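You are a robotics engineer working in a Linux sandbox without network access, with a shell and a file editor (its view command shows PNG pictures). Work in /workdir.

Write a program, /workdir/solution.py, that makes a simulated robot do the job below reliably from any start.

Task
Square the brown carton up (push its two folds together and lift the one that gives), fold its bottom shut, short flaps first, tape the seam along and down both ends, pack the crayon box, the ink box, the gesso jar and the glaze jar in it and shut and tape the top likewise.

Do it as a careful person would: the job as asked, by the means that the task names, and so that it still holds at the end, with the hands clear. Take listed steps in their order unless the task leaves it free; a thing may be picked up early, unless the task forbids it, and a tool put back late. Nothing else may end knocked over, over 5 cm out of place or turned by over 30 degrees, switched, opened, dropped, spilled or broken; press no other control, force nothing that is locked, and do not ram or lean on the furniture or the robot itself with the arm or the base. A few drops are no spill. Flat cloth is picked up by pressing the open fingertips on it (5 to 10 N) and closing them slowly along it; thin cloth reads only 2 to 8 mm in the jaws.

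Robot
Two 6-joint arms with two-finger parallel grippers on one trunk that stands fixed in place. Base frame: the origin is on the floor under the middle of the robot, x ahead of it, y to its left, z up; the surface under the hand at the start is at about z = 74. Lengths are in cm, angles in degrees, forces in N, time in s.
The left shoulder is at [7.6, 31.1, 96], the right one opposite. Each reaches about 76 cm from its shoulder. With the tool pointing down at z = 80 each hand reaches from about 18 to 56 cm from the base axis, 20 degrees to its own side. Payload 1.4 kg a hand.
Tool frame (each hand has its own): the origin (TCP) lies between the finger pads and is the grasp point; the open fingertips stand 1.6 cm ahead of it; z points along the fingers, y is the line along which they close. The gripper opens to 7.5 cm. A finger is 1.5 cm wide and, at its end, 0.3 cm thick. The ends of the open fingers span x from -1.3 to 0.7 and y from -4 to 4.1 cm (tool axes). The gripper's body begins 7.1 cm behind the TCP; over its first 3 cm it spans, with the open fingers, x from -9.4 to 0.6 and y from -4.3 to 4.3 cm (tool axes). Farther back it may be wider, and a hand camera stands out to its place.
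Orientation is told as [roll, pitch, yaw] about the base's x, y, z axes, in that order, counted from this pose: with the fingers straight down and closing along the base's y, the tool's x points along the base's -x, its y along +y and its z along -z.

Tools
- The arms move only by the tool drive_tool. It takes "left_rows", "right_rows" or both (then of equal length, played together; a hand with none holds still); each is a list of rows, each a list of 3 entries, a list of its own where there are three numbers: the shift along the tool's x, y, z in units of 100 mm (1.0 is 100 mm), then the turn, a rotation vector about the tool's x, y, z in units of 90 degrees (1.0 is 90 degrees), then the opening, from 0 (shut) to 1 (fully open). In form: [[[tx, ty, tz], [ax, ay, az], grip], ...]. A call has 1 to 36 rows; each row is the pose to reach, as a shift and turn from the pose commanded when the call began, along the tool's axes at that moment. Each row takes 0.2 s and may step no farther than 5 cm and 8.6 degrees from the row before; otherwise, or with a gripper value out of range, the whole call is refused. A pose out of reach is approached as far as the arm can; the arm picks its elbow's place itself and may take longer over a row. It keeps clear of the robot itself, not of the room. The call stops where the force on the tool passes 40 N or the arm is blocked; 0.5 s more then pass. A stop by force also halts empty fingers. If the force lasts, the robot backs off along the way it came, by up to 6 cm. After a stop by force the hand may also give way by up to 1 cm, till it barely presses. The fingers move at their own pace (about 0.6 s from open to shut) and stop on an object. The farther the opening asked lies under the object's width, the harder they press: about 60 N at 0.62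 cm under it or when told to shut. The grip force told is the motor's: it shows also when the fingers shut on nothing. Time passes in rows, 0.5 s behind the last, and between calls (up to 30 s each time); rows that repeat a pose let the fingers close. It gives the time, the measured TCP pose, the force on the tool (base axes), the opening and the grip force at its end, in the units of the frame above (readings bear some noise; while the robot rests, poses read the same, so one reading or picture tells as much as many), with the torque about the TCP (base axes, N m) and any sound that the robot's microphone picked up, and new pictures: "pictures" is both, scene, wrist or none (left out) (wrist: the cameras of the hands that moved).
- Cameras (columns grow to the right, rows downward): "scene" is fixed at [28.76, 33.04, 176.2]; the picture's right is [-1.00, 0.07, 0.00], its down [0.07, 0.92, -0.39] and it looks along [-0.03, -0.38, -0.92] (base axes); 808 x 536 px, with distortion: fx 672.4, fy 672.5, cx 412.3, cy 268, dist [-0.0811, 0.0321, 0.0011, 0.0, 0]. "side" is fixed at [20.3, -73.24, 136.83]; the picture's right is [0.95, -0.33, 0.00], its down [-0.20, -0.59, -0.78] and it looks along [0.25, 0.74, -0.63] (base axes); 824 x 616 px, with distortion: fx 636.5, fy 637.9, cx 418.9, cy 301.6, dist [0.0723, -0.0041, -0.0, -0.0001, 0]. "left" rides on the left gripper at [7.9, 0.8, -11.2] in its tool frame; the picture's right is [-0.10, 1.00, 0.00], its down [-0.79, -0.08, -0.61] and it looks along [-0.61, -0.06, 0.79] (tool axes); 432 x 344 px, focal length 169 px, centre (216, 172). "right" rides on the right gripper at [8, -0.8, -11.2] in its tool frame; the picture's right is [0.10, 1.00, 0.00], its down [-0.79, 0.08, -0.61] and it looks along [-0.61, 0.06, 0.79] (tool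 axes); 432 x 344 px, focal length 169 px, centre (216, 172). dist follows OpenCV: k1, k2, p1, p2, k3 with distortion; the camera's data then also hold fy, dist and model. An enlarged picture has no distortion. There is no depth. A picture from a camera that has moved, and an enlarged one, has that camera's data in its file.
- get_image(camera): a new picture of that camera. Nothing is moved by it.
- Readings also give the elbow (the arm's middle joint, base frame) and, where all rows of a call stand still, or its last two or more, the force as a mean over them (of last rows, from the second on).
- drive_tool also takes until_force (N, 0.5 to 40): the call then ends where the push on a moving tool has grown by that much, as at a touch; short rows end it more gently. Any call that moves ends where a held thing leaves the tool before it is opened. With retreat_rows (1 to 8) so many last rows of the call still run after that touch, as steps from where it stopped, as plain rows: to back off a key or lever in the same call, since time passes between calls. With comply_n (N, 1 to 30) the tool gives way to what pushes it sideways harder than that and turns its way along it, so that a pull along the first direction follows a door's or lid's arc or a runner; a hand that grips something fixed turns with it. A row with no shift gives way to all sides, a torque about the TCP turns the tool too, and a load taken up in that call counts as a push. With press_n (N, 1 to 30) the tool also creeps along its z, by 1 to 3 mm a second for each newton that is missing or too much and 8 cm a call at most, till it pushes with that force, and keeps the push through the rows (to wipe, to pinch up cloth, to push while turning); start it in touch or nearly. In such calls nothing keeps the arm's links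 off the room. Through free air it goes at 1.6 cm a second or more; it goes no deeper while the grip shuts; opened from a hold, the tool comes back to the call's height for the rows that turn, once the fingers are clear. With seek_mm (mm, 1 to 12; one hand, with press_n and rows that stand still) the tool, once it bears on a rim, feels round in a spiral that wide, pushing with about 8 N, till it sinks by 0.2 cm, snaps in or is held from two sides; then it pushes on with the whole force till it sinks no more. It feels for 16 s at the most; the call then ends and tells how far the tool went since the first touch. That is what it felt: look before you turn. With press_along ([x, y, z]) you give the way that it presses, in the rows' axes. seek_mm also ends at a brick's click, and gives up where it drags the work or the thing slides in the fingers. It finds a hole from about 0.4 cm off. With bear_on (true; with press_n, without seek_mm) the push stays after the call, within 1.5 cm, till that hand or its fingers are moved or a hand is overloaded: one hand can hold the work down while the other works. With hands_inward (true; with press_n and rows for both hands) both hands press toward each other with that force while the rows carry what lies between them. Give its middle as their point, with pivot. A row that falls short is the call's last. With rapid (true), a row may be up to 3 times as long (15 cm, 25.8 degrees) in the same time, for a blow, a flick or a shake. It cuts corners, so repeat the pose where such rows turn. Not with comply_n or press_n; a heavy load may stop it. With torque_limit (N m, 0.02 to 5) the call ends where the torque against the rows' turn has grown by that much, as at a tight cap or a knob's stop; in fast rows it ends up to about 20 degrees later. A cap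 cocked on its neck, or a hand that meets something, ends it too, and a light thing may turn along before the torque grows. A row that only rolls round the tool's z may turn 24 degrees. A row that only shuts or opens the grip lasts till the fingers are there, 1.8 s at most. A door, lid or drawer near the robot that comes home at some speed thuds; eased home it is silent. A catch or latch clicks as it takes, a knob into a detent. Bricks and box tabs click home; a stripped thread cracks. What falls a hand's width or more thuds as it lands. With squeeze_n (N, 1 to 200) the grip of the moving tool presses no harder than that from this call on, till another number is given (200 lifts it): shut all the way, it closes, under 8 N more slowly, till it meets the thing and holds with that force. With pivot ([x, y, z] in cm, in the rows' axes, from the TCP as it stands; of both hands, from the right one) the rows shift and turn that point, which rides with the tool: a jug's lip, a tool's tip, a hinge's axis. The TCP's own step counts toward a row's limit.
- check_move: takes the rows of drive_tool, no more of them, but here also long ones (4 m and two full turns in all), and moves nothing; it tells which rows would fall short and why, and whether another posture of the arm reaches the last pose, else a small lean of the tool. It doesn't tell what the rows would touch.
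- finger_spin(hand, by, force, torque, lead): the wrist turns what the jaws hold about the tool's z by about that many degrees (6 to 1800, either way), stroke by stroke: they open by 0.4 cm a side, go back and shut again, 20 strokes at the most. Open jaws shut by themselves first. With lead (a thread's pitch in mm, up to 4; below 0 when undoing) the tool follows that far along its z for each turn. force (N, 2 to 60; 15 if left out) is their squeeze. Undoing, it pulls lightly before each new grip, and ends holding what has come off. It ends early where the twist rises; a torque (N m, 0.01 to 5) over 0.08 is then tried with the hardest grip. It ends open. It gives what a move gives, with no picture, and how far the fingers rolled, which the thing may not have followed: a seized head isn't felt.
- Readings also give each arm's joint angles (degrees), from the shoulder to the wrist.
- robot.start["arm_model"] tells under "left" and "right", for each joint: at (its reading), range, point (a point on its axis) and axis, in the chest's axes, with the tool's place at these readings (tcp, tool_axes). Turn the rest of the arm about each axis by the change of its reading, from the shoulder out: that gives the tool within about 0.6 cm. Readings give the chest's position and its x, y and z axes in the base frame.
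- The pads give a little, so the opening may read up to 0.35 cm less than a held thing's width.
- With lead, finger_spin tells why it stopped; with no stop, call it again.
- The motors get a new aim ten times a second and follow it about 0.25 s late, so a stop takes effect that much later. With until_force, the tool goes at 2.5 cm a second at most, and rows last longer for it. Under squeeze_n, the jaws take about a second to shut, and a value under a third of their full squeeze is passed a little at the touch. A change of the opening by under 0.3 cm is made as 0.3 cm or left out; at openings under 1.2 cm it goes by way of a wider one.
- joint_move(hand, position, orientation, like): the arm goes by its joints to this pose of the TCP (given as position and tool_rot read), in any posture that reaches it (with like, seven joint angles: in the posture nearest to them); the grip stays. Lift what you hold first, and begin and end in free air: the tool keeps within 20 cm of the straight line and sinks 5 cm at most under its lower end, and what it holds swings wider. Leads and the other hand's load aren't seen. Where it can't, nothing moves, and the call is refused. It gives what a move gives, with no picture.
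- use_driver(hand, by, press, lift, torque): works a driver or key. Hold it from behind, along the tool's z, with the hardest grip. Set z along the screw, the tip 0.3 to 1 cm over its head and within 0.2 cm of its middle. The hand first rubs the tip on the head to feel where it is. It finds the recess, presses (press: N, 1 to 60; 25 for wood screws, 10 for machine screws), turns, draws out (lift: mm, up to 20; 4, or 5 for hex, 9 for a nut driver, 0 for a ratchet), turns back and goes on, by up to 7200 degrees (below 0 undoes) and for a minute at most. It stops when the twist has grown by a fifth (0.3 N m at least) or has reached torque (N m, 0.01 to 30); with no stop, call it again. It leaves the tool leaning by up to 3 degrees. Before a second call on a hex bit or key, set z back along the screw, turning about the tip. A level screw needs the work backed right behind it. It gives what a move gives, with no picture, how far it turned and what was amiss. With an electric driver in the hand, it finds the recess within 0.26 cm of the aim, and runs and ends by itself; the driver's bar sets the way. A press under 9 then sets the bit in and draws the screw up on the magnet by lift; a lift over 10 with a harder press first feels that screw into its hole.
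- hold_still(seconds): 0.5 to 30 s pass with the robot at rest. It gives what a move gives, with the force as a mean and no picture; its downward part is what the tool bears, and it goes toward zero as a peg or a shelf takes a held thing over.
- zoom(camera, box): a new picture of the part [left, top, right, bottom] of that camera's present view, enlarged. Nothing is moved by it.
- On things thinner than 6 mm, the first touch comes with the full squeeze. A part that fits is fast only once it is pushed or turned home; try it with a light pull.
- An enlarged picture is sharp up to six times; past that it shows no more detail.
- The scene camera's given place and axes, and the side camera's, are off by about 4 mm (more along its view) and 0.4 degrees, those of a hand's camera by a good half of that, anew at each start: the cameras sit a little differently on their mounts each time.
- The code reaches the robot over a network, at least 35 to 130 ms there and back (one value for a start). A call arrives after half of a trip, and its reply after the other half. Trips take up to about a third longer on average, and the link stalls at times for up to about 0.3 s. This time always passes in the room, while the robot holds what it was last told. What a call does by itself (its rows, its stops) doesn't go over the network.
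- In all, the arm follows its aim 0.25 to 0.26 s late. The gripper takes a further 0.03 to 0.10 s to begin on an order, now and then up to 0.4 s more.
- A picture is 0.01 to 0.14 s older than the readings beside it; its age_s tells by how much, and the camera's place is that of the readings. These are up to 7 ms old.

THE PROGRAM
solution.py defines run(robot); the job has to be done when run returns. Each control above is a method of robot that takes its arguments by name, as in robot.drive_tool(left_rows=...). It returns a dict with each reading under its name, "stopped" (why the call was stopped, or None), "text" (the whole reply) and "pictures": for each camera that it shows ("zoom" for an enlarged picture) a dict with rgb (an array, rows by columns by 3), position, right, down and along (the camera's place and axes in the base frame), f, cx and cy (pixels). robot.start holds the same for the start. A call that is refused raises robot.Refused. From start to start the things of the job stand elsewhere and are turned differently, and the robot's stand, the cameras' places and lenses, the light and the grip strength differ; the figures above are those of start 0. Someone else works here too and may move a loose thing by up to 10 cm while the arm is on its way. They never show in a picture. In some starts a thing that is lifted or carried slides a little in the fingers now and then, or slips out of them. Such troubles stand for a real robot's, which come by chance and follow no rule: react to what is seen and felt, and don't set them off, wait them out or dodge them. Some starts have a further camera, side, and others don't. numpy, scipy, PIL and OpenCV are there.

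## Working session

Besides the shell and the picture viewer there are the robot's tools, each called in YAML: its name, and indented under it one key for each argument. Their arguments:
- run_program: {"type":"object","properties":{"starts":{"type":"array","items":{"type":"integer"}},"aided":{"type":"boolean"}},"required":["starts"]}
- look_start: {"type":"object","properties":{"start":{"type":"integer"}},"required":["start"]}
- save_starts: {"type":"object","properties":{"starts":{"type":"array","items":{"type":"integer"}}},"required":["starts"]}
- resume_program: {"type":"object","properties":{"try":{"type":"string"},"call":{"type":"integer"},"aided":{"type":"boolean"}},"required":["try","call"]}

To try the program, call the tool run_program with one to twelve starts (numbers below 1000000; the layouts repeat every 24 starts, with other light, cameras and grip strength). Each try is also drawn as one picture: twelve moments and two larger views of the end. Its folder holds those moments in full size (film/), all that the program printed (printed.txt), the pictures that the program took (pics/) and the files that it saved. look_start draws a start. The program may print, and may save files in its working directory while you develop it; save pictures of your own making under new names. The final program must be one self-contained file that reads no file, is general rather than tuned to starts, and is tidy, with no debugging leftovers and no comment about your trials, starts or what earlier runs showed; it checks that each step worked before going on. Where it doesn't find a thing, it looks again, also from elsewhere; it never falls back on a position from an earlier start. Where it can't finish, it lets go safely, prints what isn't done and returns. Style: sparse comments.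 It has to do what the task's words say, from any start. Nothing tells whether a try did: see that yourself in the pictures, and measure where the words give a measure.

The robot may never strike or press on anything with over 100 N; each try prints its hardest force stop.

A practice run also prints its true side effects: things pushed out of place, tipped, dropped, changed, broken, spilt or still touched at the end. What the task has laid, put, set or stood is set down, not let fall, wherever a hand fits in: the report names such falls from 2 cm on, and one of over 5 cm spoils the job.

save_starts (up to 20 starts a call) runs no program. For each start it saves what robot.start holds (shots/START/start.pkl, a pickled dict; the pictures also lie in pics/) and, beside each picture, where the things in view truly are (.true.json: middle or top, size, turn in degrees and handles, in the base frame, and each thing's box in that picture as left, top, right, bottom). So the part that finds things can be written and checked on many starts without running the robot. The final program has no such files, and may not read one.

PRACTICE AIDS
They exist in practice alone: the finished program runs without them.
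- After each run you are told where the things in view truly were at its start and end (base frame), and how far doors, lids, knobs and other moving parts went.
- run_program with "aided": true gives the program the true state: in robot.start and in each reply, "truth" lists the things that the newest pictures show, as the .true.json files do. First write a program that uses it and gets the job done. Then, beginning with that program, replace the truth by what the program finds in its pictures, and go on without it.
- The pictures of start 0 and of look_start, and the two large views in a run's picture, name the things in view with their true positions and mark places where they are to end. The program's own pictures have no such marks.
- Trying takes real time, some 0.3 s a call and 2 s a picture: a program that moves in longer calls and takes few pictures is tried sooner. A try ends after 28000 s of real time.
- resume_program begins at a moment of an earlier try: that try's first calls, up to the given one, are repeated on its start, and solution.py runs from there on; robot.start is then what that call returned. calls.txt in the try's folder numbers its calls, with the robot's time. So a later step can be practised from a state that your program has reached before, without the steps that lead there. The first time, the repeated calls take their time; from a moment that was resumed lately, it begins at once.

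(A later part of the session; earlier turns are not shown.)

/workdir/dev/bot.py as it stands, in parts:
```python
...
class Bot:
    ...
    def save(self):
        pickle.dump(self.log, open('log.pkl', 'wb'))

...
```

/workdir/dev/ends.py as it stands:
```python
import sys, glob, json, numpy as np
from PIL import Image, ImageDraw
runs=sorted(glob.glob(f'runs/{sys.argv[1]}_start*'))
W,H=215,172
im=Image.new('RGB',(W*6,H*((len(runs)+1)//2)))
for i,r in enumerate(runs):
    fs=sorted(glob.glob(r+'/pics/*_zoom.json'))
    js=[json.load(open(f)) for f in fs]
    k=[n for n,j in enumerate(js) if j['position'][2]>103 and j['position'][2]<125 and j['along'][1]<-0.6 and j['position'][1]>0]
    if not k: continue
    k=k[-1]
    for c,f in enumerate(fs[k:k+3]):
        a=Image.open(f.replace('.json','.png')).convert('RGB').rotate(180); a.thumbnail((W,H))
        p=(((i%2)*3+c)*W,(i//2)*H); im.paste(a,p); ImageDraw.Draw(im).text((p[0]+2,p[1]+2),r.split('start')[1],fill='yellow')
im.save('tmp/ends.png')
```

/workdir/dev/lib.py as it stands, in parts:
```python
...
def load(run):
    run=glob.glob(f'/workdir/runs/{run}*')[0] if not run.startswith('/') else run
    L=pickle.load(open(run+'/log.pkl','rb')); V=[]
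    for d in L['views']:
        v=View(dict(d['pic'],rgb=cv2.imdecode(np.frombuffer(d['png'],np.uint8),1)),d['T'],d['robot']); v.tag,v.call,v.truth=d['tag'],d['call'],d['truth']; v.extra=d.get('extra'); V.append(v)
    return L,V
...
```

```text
truly, at the end (base frame, cm): brown carton middle [51.9, -10.4, 79.2], turned -46.0 degrees; crayon box middle [45.0, -10.5, 75.9], turned -52.0 degrees; brown carton inside top [46.1, -16.1, 74.8], turned -46.0 degrees; ink box middle [40.1, -14.2, 76.5], turned 135.0 degrees; gesso jar middle [51.4, -16.5, 76.7], turned 18.0 degrees; glaze jar middle [48.4, -22.7, 76.7], turned -75.0 degrees; easel top rail middle [55.0, -64.5, 74.7], turned 0.0 degrees; brown carton back wall middle [40.3, -21.9, 79.2], turned to 90.3 degrees (shut 90.0, open 0.0); easel mast middle [55.4, -70.0, 74.6], turned -90.0 degrees; brown carton back top flap middle [43.2, -19.0, 84.3], turned to 90.1 degrees (shut 90.0, open 0.0)
truly, parts that move: brown carton left bottom flap turns from 90 (shut) to 0 (open) degrees: 0 at the start, 0 to 121.9 on the way, 89.7 at the end; brown carton front bottom flap turns from 90 (shut) to 0 (open) degrees: 0 at the start, -1.5 to 90.3 on the way, 90 at the end; brown carton left wall turns from 90 (shut) to 0 (open) degrees: 2 at the start, 2 to 135 on the way, 89.7 at the end; brown carton back bottom flap turns from 90 (shut) to 0 (open) degrees: 0 at the start, -1.5 to 90.3 on the way, 90 at the end; brown carton right bottom flap turns from 90 (shut) to 0 (open) degrees: -0 at the start, -0 to 123.7 on the way, 89.7 at the end; brown carton back wall turns from 90 (shut) to 0 (open) degrees: 178 at the start, 45 to 178 on the way, 90.3 at the end; brown carton left top flap turns from 90 (shut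) to 0 (open) degrees: 0 at the start, -2.2 to 114.3 on the way, 89.9 at the end; brown carton front top flap turns from 90 (shut) to 0 (open) degrees: 0 at the start, -0.9 to 90.3 on the way, 90.2 at the end
Trying again: the fingers missed the ink box.
Trying again: a move was cut short: stopped in row 4 (right hand): the held thing left the tool; the commanded pose is now the measured one.
The carton is packed and taped.

start 646: the program ran to its end; ended at 1276 s after 567 calls; force stops 0; side effects: none; picture: runs/100_start646/film.png
truly, at the start (base frame, cm): brown carton middle [48.2, -4.5, 74.2], turned -84.0 degrees; crayon box middle [64.6, 18.9, 75.2], turned 84.0 degrees; brown carton inside top [43.8, -5.0, 82.3], turned -84.0 degrees; ink box middle [55.4, 15.9, 75.8], turned 59.0 degrees; gesso jar middle [42.6, 13.0, 76.0], turned -93.0 degrees; glaze jar middle [44.7, 24.5, 76.0], turned 176.0 degrees; brown carton front bottom flap middle [39.2, -5.4, 74.2], turned to 0.0 degrees (shut 90.0, open 0.0); brown carton left bottom flap middle [39.2, -2.4, 74.8], turned to 0.0 degrees (shut 90.0, open 0.0); brown carton left wall middle [47.9, -1.5, 74.8], turned to 2.0 degrees (shut 90.0, open 0.0); brown carton back bottom flap middle [40.8, -21.3, 75.1], turned to 0.0 degrees (shut 90.0, open 0.0); brown carton right bottom flap middle [41.5, -24.3, 74.5], turned to -0.0 degrees (shut 90.0, open 0.0); brown carton left top flap middle [56.6, -0.6, 74.8], turned to 0.0 degrees (shut 90.0, open 0.0); brown carton back wall middle [49.9, -20.4, 75.1], turned to 178.0 degrees (shut 90.0, open 0.0); brown carton front top flap middle [57.3, -3.5, 74.2], turned to 0.0 degrees (shut 90.0, open 0.0); brown carton right wall middle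 [50.2, -23.4, 74.5], turned to 2.0 degrees (shut 90.0, open 0.0); brown carton back top flap middle [59.0, -19.4, 75.1], turned to 0.0 degrees (shut 90.0, open 0.0)
truly, at the end (base frame, cm): brown carton middle [47.1, -8.7, 79.2], turned -45.0 degrees; crayon box middle [40.1, -8.7, 75.9], turned 132.0 degrees; brown carton inside top [41.3, -14.5, 74.8], turned -45.0 degrees; ink box middle [35.3, -12.7, 76.5], turned -44.0 degrees; gesso jar middle [47.1, -15.3, 76.7], turned -152.0 degrees; glaze jar middle [43.7, -21.2, 76.7], turned 128.0 degrees; ledge peg middle [37.5, -74.0, 75.8], turned -90.0 degrees; easel top rail middle [50.0, -54.5, 74.7], turned 0.0 degrees; ledge peg middle [37.5, -78.5, 75.8], turned -90.0 degrees; easel mast middle [50.4, -60.0, 74.6], turned -90.0 degrees; easel upright middle [50.5, -65.0, 74.7], turned -90.0 degrees; easel upright middle [50.5, -70.0, 74.7], turned -90.0 degrees; brass rail nut middle [37.5, -84.0, 74.7], turned 180.0 degrees; red tape gun middle [53.4, -43.6, 76.9], turned 1.0 degrees; brown carton back wall middle [35.5, -20.2, 79.2], turned to 90.2 degrees (shut 90.0, open 0.0); brown carton back top flap middle [38.4, -17.4, 84.3], turned to 90.1 degrees (shut 90.0, open 0.0)
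truly, parts that move: brown carton front bottom flap turns from 90 (shut) to 0 (open) degrees: 0 at the start, -1.8 to 90.3 on the way, 90 at the end; brown carton left bottom flap turns from 90 (shut) to 0 (open) degrees: 0 at the start, 0 to 117.8 on the way, 89.7 at the end; brown carton left wall turns from 90 (shut) to 0 (open) degrees: 2 at the start, 2 to 135 on the way, 89.8 at the end; brown carton back bottom flap turns from 90 (shut) to 0 (open) degrees: 0 at the start, -1.5 to 90.3 on the way, 90 at the end; brown carton right bottom flap turns from 90 (shut) to 0 (open) degrees: -0 at the start, -0 to 122.2 on the way, 89.8 at the end; brown carton left top flap turns from 90 (shut) to 0 (open) degrees: 0 at the start, -1 to 115 on the way, 89.9 at the end; brown carton back wall turns from 90 (shut) to 0 (open) degrees: 178 at the start, 45 to 178 on the way, 90.2 at the end; brown carton front top flap turns from 90 (shut) to 0 (open) degrees: 0 at the start, -1 to 90.3 on the way, 90.2 at the end
Trying again: the fingers missed the ink box.
The carton is packed and taped.

start 647: the program ran to its end; ended at 1210 s after 525 calls; force stops 0; side effects: none; picture: runs/100_start647/film.png
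truly, at the start (base frame, cm): crayon box middle [50.9, 8.1, 75.2], turned 63.0 degrees; brown carton inside top [45.7, -13.5, 82.3], turned -92.0 degrees; ink box middle [65.8, 7.0, 75.8], turned 16.0 degrees; gesso jar middle [36.9, 5.5, 76.0], turned -102.0 degrees; glaze jar middle [38.1, 13.3, 76.0], turned -73.0 degrees; brown carton front bottom flap middle [41.0, -13.3, 74.2], turned to 0.0 degrees (shut 90.0, open 0.0); brown carton left bottom flap middle [41.5, -10.3, 74.8], turned to 0.0 degrees (shut 90.0, open 0.0); brown carton back bottom flap middle [40.4, -29.3, 75.1], turned to 0.0 degrees (shut 90.0, open 0.0); brown carton right bottom flap middle [40.6, -32.3, 74.5], turned to -0.0 degrees (shut 90.0, open 0.0); brown carton left wall middle [50.2, -10.7, 74.8], turned to 2.0 degrees (shut 90.0, open 0.0); brown carton back wall middle [49.5, -29.7, 75.1], turned to 178.0 degrees (shut 90.0, open 0.0); brown carton right wall middle [49.4, -32.7, 74.5], turned to 2.0 degrees (shut 90.0, open 0.0); brown carton left top flap middle [59.0, -11.0, 74.8], turned to 0.0 degrees (shut 90.0, open 0.0); brown carton front top flap middle [59.2, -14.1, 74.2], turned to 0.0 degrees (shut 90.0, open 0.0); brown carton back top flap middle [58.6, -30.0, 75.1], turned to 0.0 degrees (shut 90.0, open 0.0); brown carton right top flap middle [58.1, -33.0, 74.5], turned to -0.0 degrees (shut 90.0, open 0.0)
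truly, at the end (base frame, cm): brown carton middle [46.9, -10.7, 79.2], turned -46.0 degrees; crayon box middle [40.1, -10.7, 75.9], turned 131.0 degrees; brown carton inside top [41.1, -16.5, 74.8], turned -46.0 degrees; ink box middle [35.2, -14.4, 76.5], turned 135.0 degrees; gesso jar middle [46.2, -16.7, 76.7], turned 175.0 degrees; glaze jar middle [43.8, -23.1, 76.7], turned -121.0 degrees; easel top rail middle [50.0, -64.5, 74.7], turned 0.0 degrees; easel mast middle [50.4, -70.0, 74.6], turned -90.0 degrees; brown carton back wall middle [35.3, -22.2, 79.2], turned to 90.3 degrees (shut 90.0, open 0.0); red tape gun middle [53.5, -50.7, 76.9], turned -1.0 degrees; ledge peg middle [37.5, -84.0, 75.8], turned -90.0 degrees; brown carton back top flap middle [38.2, -19.4, 84.3], turned to 90.1 degrees (shut 90.0, open 0.0); easel upright middle [50.5, -75.0, 74.7], turned -90.0 degrees; brown carton right top flap middle [46.1, -21.6, 83.9], turned to 89.9 degrees (shut 90.0, open 0.0); ledge peg middle [37.5, -88.5, 75.8], turned -90.0 degrees; easel upright middle [50.5, -80.0, 74.7], turned -90.0 degrees
truly, parts that move: brown carton front bottom flap turns from 90 (shut) to 0 (open) degrees: 0 at the start, -0.7 to 90.3 on the way, 90 at the end; brown carton left bottom flap turns from 90 (shut) to 0 (open) degrees: 0 at the start, 0 to 116.2 on the way, 89.7 at the end; brown carton back bottom flap turns from 90 (shut) to 0 (open) degrees: 0 at the start, -0.9 to 90.3 on the way, 90 at the end; brown carton right bottom flap turns from 90 (shut) to 0 (open) degrees: -0 at the start, -0 to 116.8 on the way, 89.7 at the end; brown carton left wall turns from 90 (shut) to 0 (open) degrees: 2 at the start, 2 to 135 on the way, 89.7 at the end; brown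 carton back wall turns from 90 (shut) to 0 (open) degrees: 178 at the start, 45 to 178 on the way, 90.3 at the end; brown carton right wall turns from 90 (shut) to 0 (open) degrees: 2 at the start, 2 to 135 on the way, 89.7 at the end; brown carton left top flap turns from 90 (shut) to 0 (open) degrees: 0 at the start, -1.5 to 113.6 on the way, 89.9 at the end
The carton is packed and taped.
```

```bash
cd /workdir; cmp solution.py tmp/final_100.py && cmp solution.py runs/100_start647/solution.py && echo same; python3 dev/ends.py 100; grep -n "def seam_taped" -A32 src/i_tape.py; cat > tmp/an140.py <<'EOF'
import glob, json
for r in sorted(glob.glob('runs/100_start*'))[:3]:
    fs=sorted(glob.glob(r+'/pics/*_zoom.json')); js=[json.load(open(f)) for f in fs]
    k=[n for n,j in enumerate(js) if j['position'][2]>103 and j['position'][2]<135 and j['along'][1]<-0.6 and j['position'][1]>0]
    print(r,[(fs[n].split('/')[-1][:3],round(js[n]['position'][2])) for n in k])
    low=[(fs[n].split('/')[-1][:3],[round(x) for x in js[n]['position']]) for n,j in enumerate(js) if j['position'][1]<-30 and j['position'][0]>45 and j['position'][2]<112]
    print(low)
EOF
python3 tmp/an140.py
```

```text
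same
115:    def seam_taped(self):
116-        """Whether the flaps lie flat, and no stretch of the seam or of its ends is seen to be bare."""
117-        carton = self.carton
118-        views = self.inspect()
119-        carton.scan(views, LONG, (90, 58, 50, 42, 34))
120-        if carton.x[5 + FAR] < 90:
121-            carton.x[[5 + flap for flap in SHORT]] = 70
122-            return False
123-        carton.x[5:] = 90
124-        right_end = at(carton.rim(), -END * EY)
125-        self.watch('right', right_end, carton.x[2] - 135, (45, 55, 35), 45)
126-        views = views + [self.rig.view('right', right_end, 15)]
127-        stretches = [((0, y, BOARD), EZ) for y in np.linspace(-9.5, 9.5, 7)]
128-        stretches += [((0, end * (LENGTH / 2 + BOARD), z), end * EY) for end in (1, -1) for z in (-1.2, -3)]
129-        seen = np.full(len(stretches), np.nan)
130-        for view in views:
131-            rim, redness = carton.rim(carton.fit([view], 1.4, 0)[0]), np.log(cv2.blur(view.rgb, (5, 5)) + 5.0) @ [1, 0, -1]
132-            for i, (p, normal) in enumerate(stretches):
133-                P = at(rim, [p + off * normal + np.outer([-4.2, -1.1, 1.1, 4.2], EX) for off in (0, 0.4, -0.4)])
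134-                if unit(view.eye - P[0, 1]) @ rim[:3, :3] @ normal > 0.25 and view.sample(view.unhidden(), P).min() > 0.9:
135-                    # Tape is redder than the card on both sides of it.
136-                    card, tape, more_tape, more_card = view.sample(redness, P).T
137-                    seen[i] = np.fmax(seen[i], np.minimum(tape - card, more_tape - more_card).max())
138-        note('tape', seen)
139-        return not (seen < 0.12).any()
140-
141-    def leave_carton(self):
142-        """Takes the gun off whichever face it is on, so far that the tape is cut, and lifts the left hand."""
143-        rig, rim, grip = self.rig, self.carton.rim(), self.held['right'][1]
144-        roller = lambda *where: {'right': self.roller(rim, grip, *where)}
145-        gun = inv(rim) @ rig.tcp('right') @ inv(grip)
146-        (_, y, z), lean = at(gun, ROLLER), max(bearing(-gun[2:0:-1, 0]), 15)
147-        y += 2 * np.sign(y) * (abs(y) > LENGTH / 2)
runs/100_start636 [('091', 111), ('109', 112), ('124', 111), ('148', 113), ('167', 110), ('242', 114), ('260', 110), ('276', 111), ('292', 109), ('299', 104), ('422', 108), ('449', 109), ('471', 113), ('489', 109), ('547', 108)]
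[('202', [46, -41, 103]), ('508', [47, -41, 98]), ('550', [49, -49, 101])]
runs/100_start637 [('095', 111), ('113', 115), ('128', 115), ('152', 113), ('171', 113), ('246', 114), ('265', 114), ('281', 111), ('297', 109), ('424', 108), ('451', 109), ('473', 113), ('490', 109), ('548', 108)]
[('206', [48, -40, 102]), ('314', [45, -30, 104]), ('362', [45, -30, 105]), ('510', [48, -40, 97])]
runs/100_start638 [('095', 111), ('113', 111), ('128', 111), ('152', 113), ('171', 110), ('244', 109), ('262', 114), ('278', 111), ('294', 109), ('477', 109), ('499', 113), ('517', 109), ('575', 108)]
[('177', [46, -45, 90]), ('204', [52, -40, 103]), ('252', [47, -41, 93]), ('536', [54, -37, 97]), ('578', [48, -48, 104]), ('592', [46, -45, 90])]
```

View /workdir/tmp/ends.png

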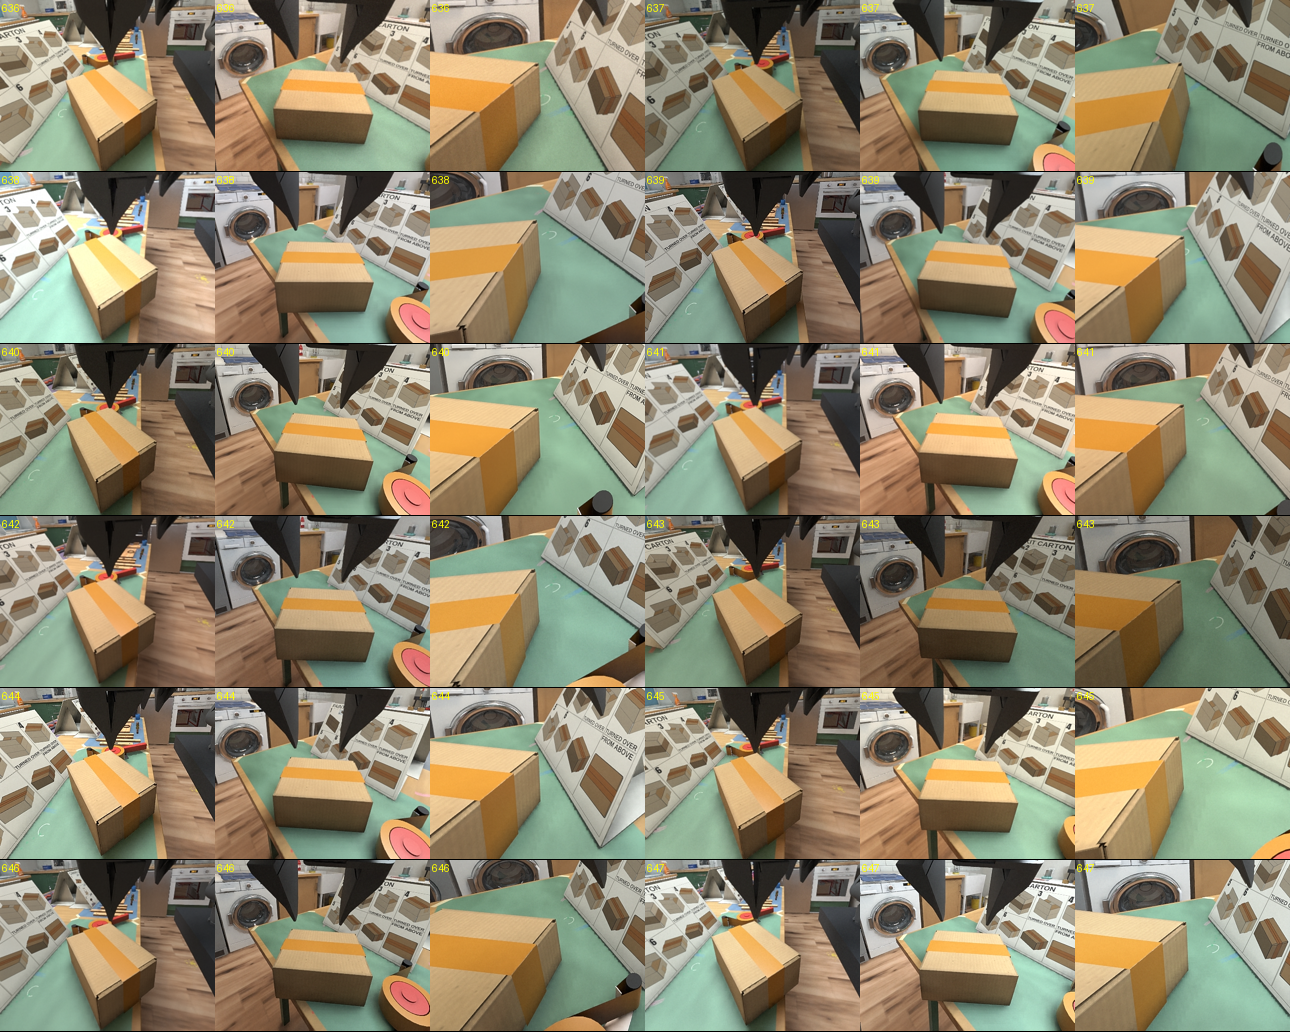

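```bash
cd /workdir; sed "s/k=k\[-1\]/k=[n for n in k if int(fs[n].split('\/')[-1][:3])>205][0]/; s/ends.png/ends_b.png/" dev/ends.py > tmp/ends_b.py; python3 tmp/ends_b.py 100; for s in 639 645; do awk '{print $1,$2,$4}' runs/100_start$s/calls.txt | grep -n joint_move | tr '\n' ';'; echo; done
```

```text
169:169 388.0 joint_move;173:173 414.2 joint_move;
414:414 910.2 joint_move;416:416 913.8 joint_move;
```

View /workdir/tmp/ends_b.png

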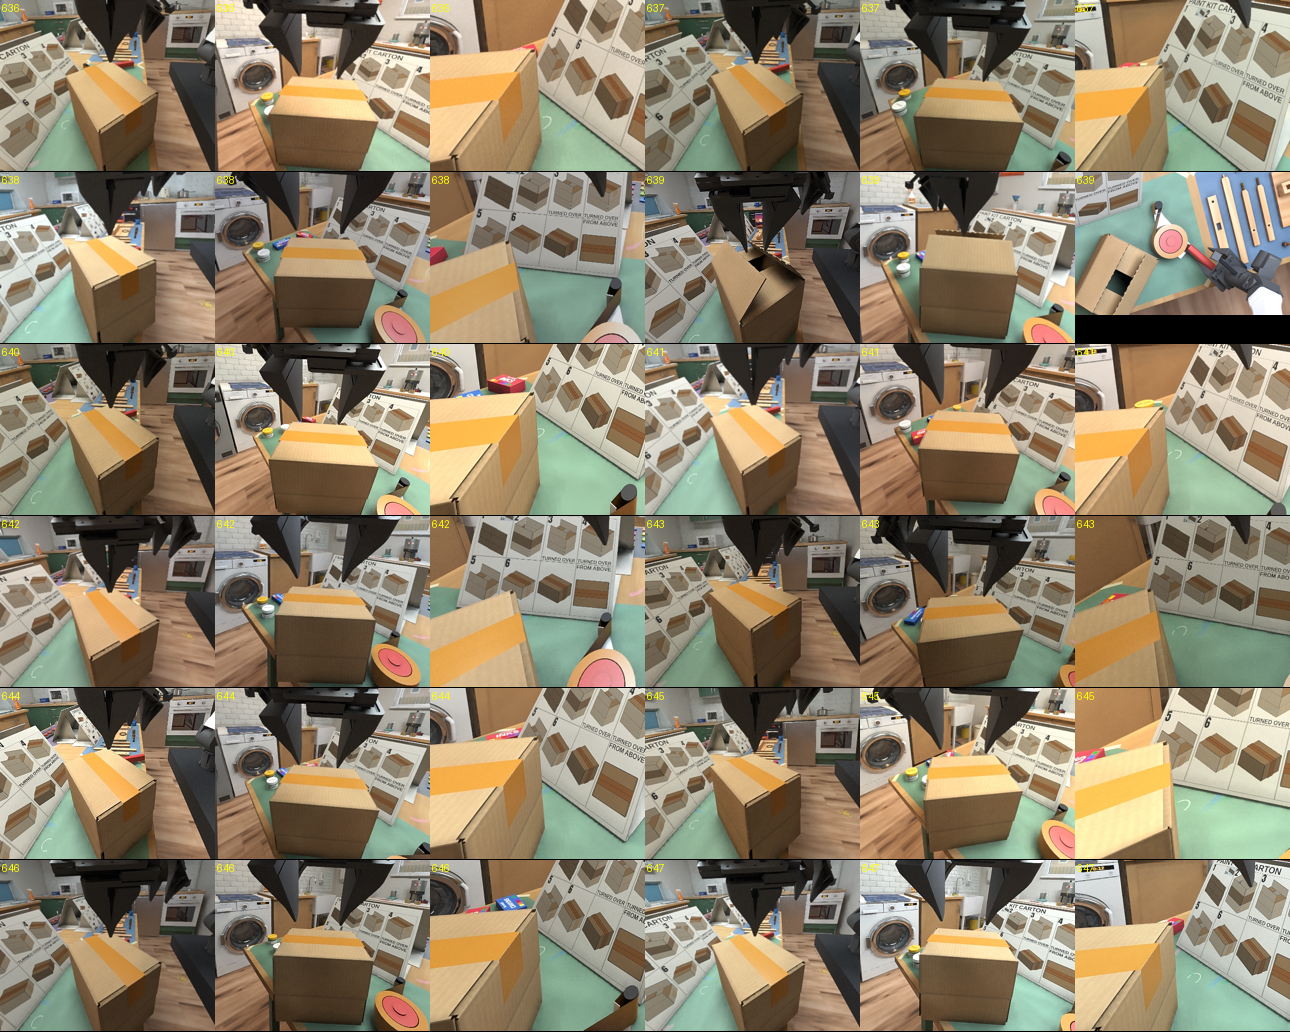

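```bash
cd /workdir; cat > tmp/an141.py <<'EOF'
import glob, json
from PIL import Image, ImageDraw
W,H=320,250
im=Image.new('RGB',(W*4,H*3)); slot=0
def put(f,label):
    global slot
    a=Image.open(f.replace('.json','.png')).convert('RGB').rotate(180); a.thumbnail((W,H)); p=((slot%4)*W,(slot//4)*H)
    im.paste(a,p); ImageDraw.Draw(im).text((p[0]+2,p[1]+2),label+' '+f.split('/')[-1][:3],fill='yellow'); slot+=1
def info(s):
    fs=sorted(glob.glob(f'runs/100_start{s}/pics/*_zoom.json')); js=[json.load(open(f)) for f in fs]
    k=[n for n,j in enumerate(js) if 103<j['position'][2]<125 and j['along'][1]<-0.6 and j['position'][1]>0]
    return fs,js,k
fs,js,k=info(639)
late=[n for n in k if int(fs[n].split('/')[-1][:3])>205]
put(fs[late[1]],'639 bottom'); put(fs[late[1]+2],'639 bottom')
for s in (638,642,643,645):
    fs,js,k=info(s)
    late=[n for n in k if int(fs[n].split('/')[-1][:3])>205]
    # the right hand's view as it hovers to tip the taped carton
    c=[n for n in range(late[1],late[3]) if js[n]['position'][1]<-25 and js[n]['position'][2]<112 and js[n]['along'][1]>0.3]
    put(fs[c[0]] if c else fs[late[0]+2],f'{s} right end'); put(fs[k[-1]+2],f'{s} at the end')
fs,js,k=info(645)
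c=[n for n,f in enumerate(fs) if int(f.split('/')[-1][:3])>=452][:3]
print([f.split('/')[-1][:3] for f in fs if 420<int(f.split('/')[-1][:3])<500])
for n in c[:2]: put(fs[n],'645 slip')
im.save('tmp/ov.png')
EOF
python3 tmp/an141.py; sed -n '400,422p' runs/100_start645/calls.txt | paste - - - - - -
```

```text
['423', '424', '432', '433', '446', '447', '448', '452', '453', '465', '466', '467', '468', '469', '470', '473', '474', '484', '497']
400 888.5 s zoom	401 888.6 s zoom	402 889.9 s drive_tool	403 893.5 s drive_tool	404 893.6 s zoom	405 893.7 s zoom
406 895.8 s drive_tool	407 897.1 s drive_tool	408 898.1 s drive_tool	409 900.1 s drive_tool	410 902.1 s drive_tool	411 903.6 s drive_tool
412 906.2 s hold_still	413 909.4 s drive_tool	414 910.2 s joint_move	415 913.0 s drive_tool	416 913.8 s joint_move	417 913.9 s zoom
418 914.0 s zoom	419 914.1 s zoom	420 916.2 s zoom	421 916.3 s zoom	422 916.4 s zoom	
```

View /workdir/tmp/ov.png

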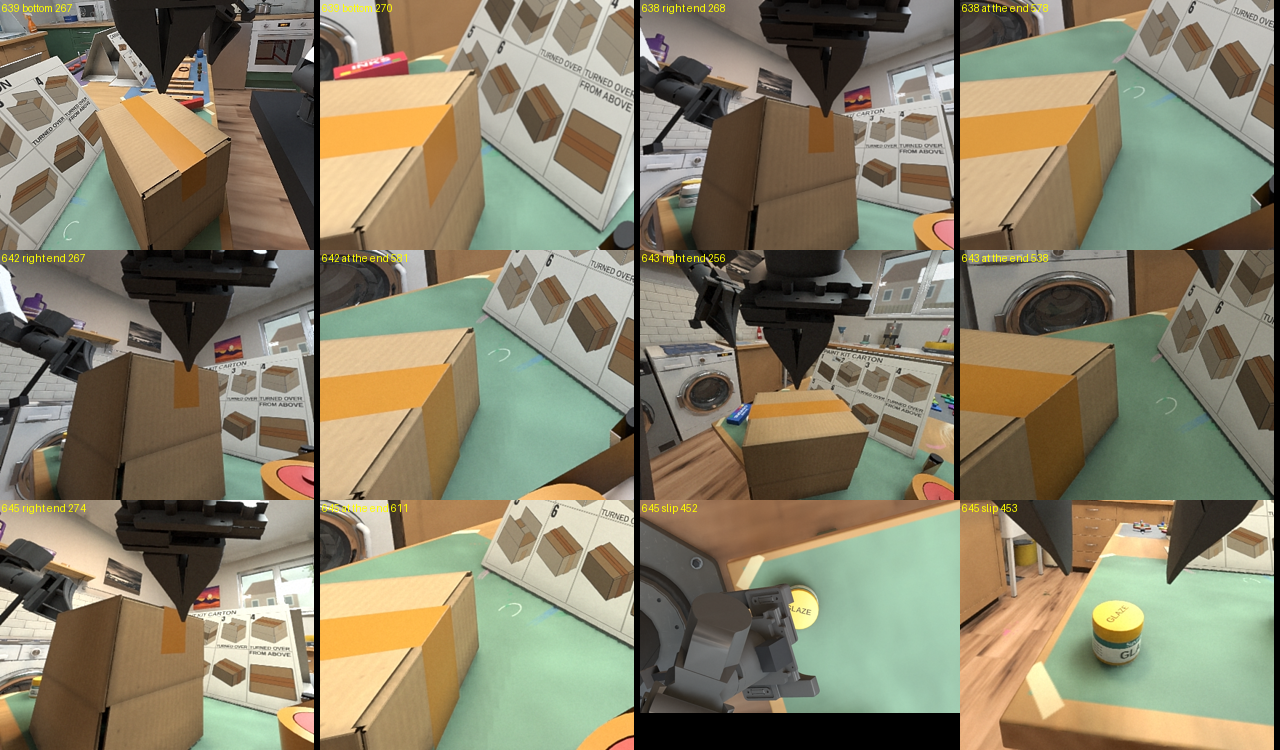

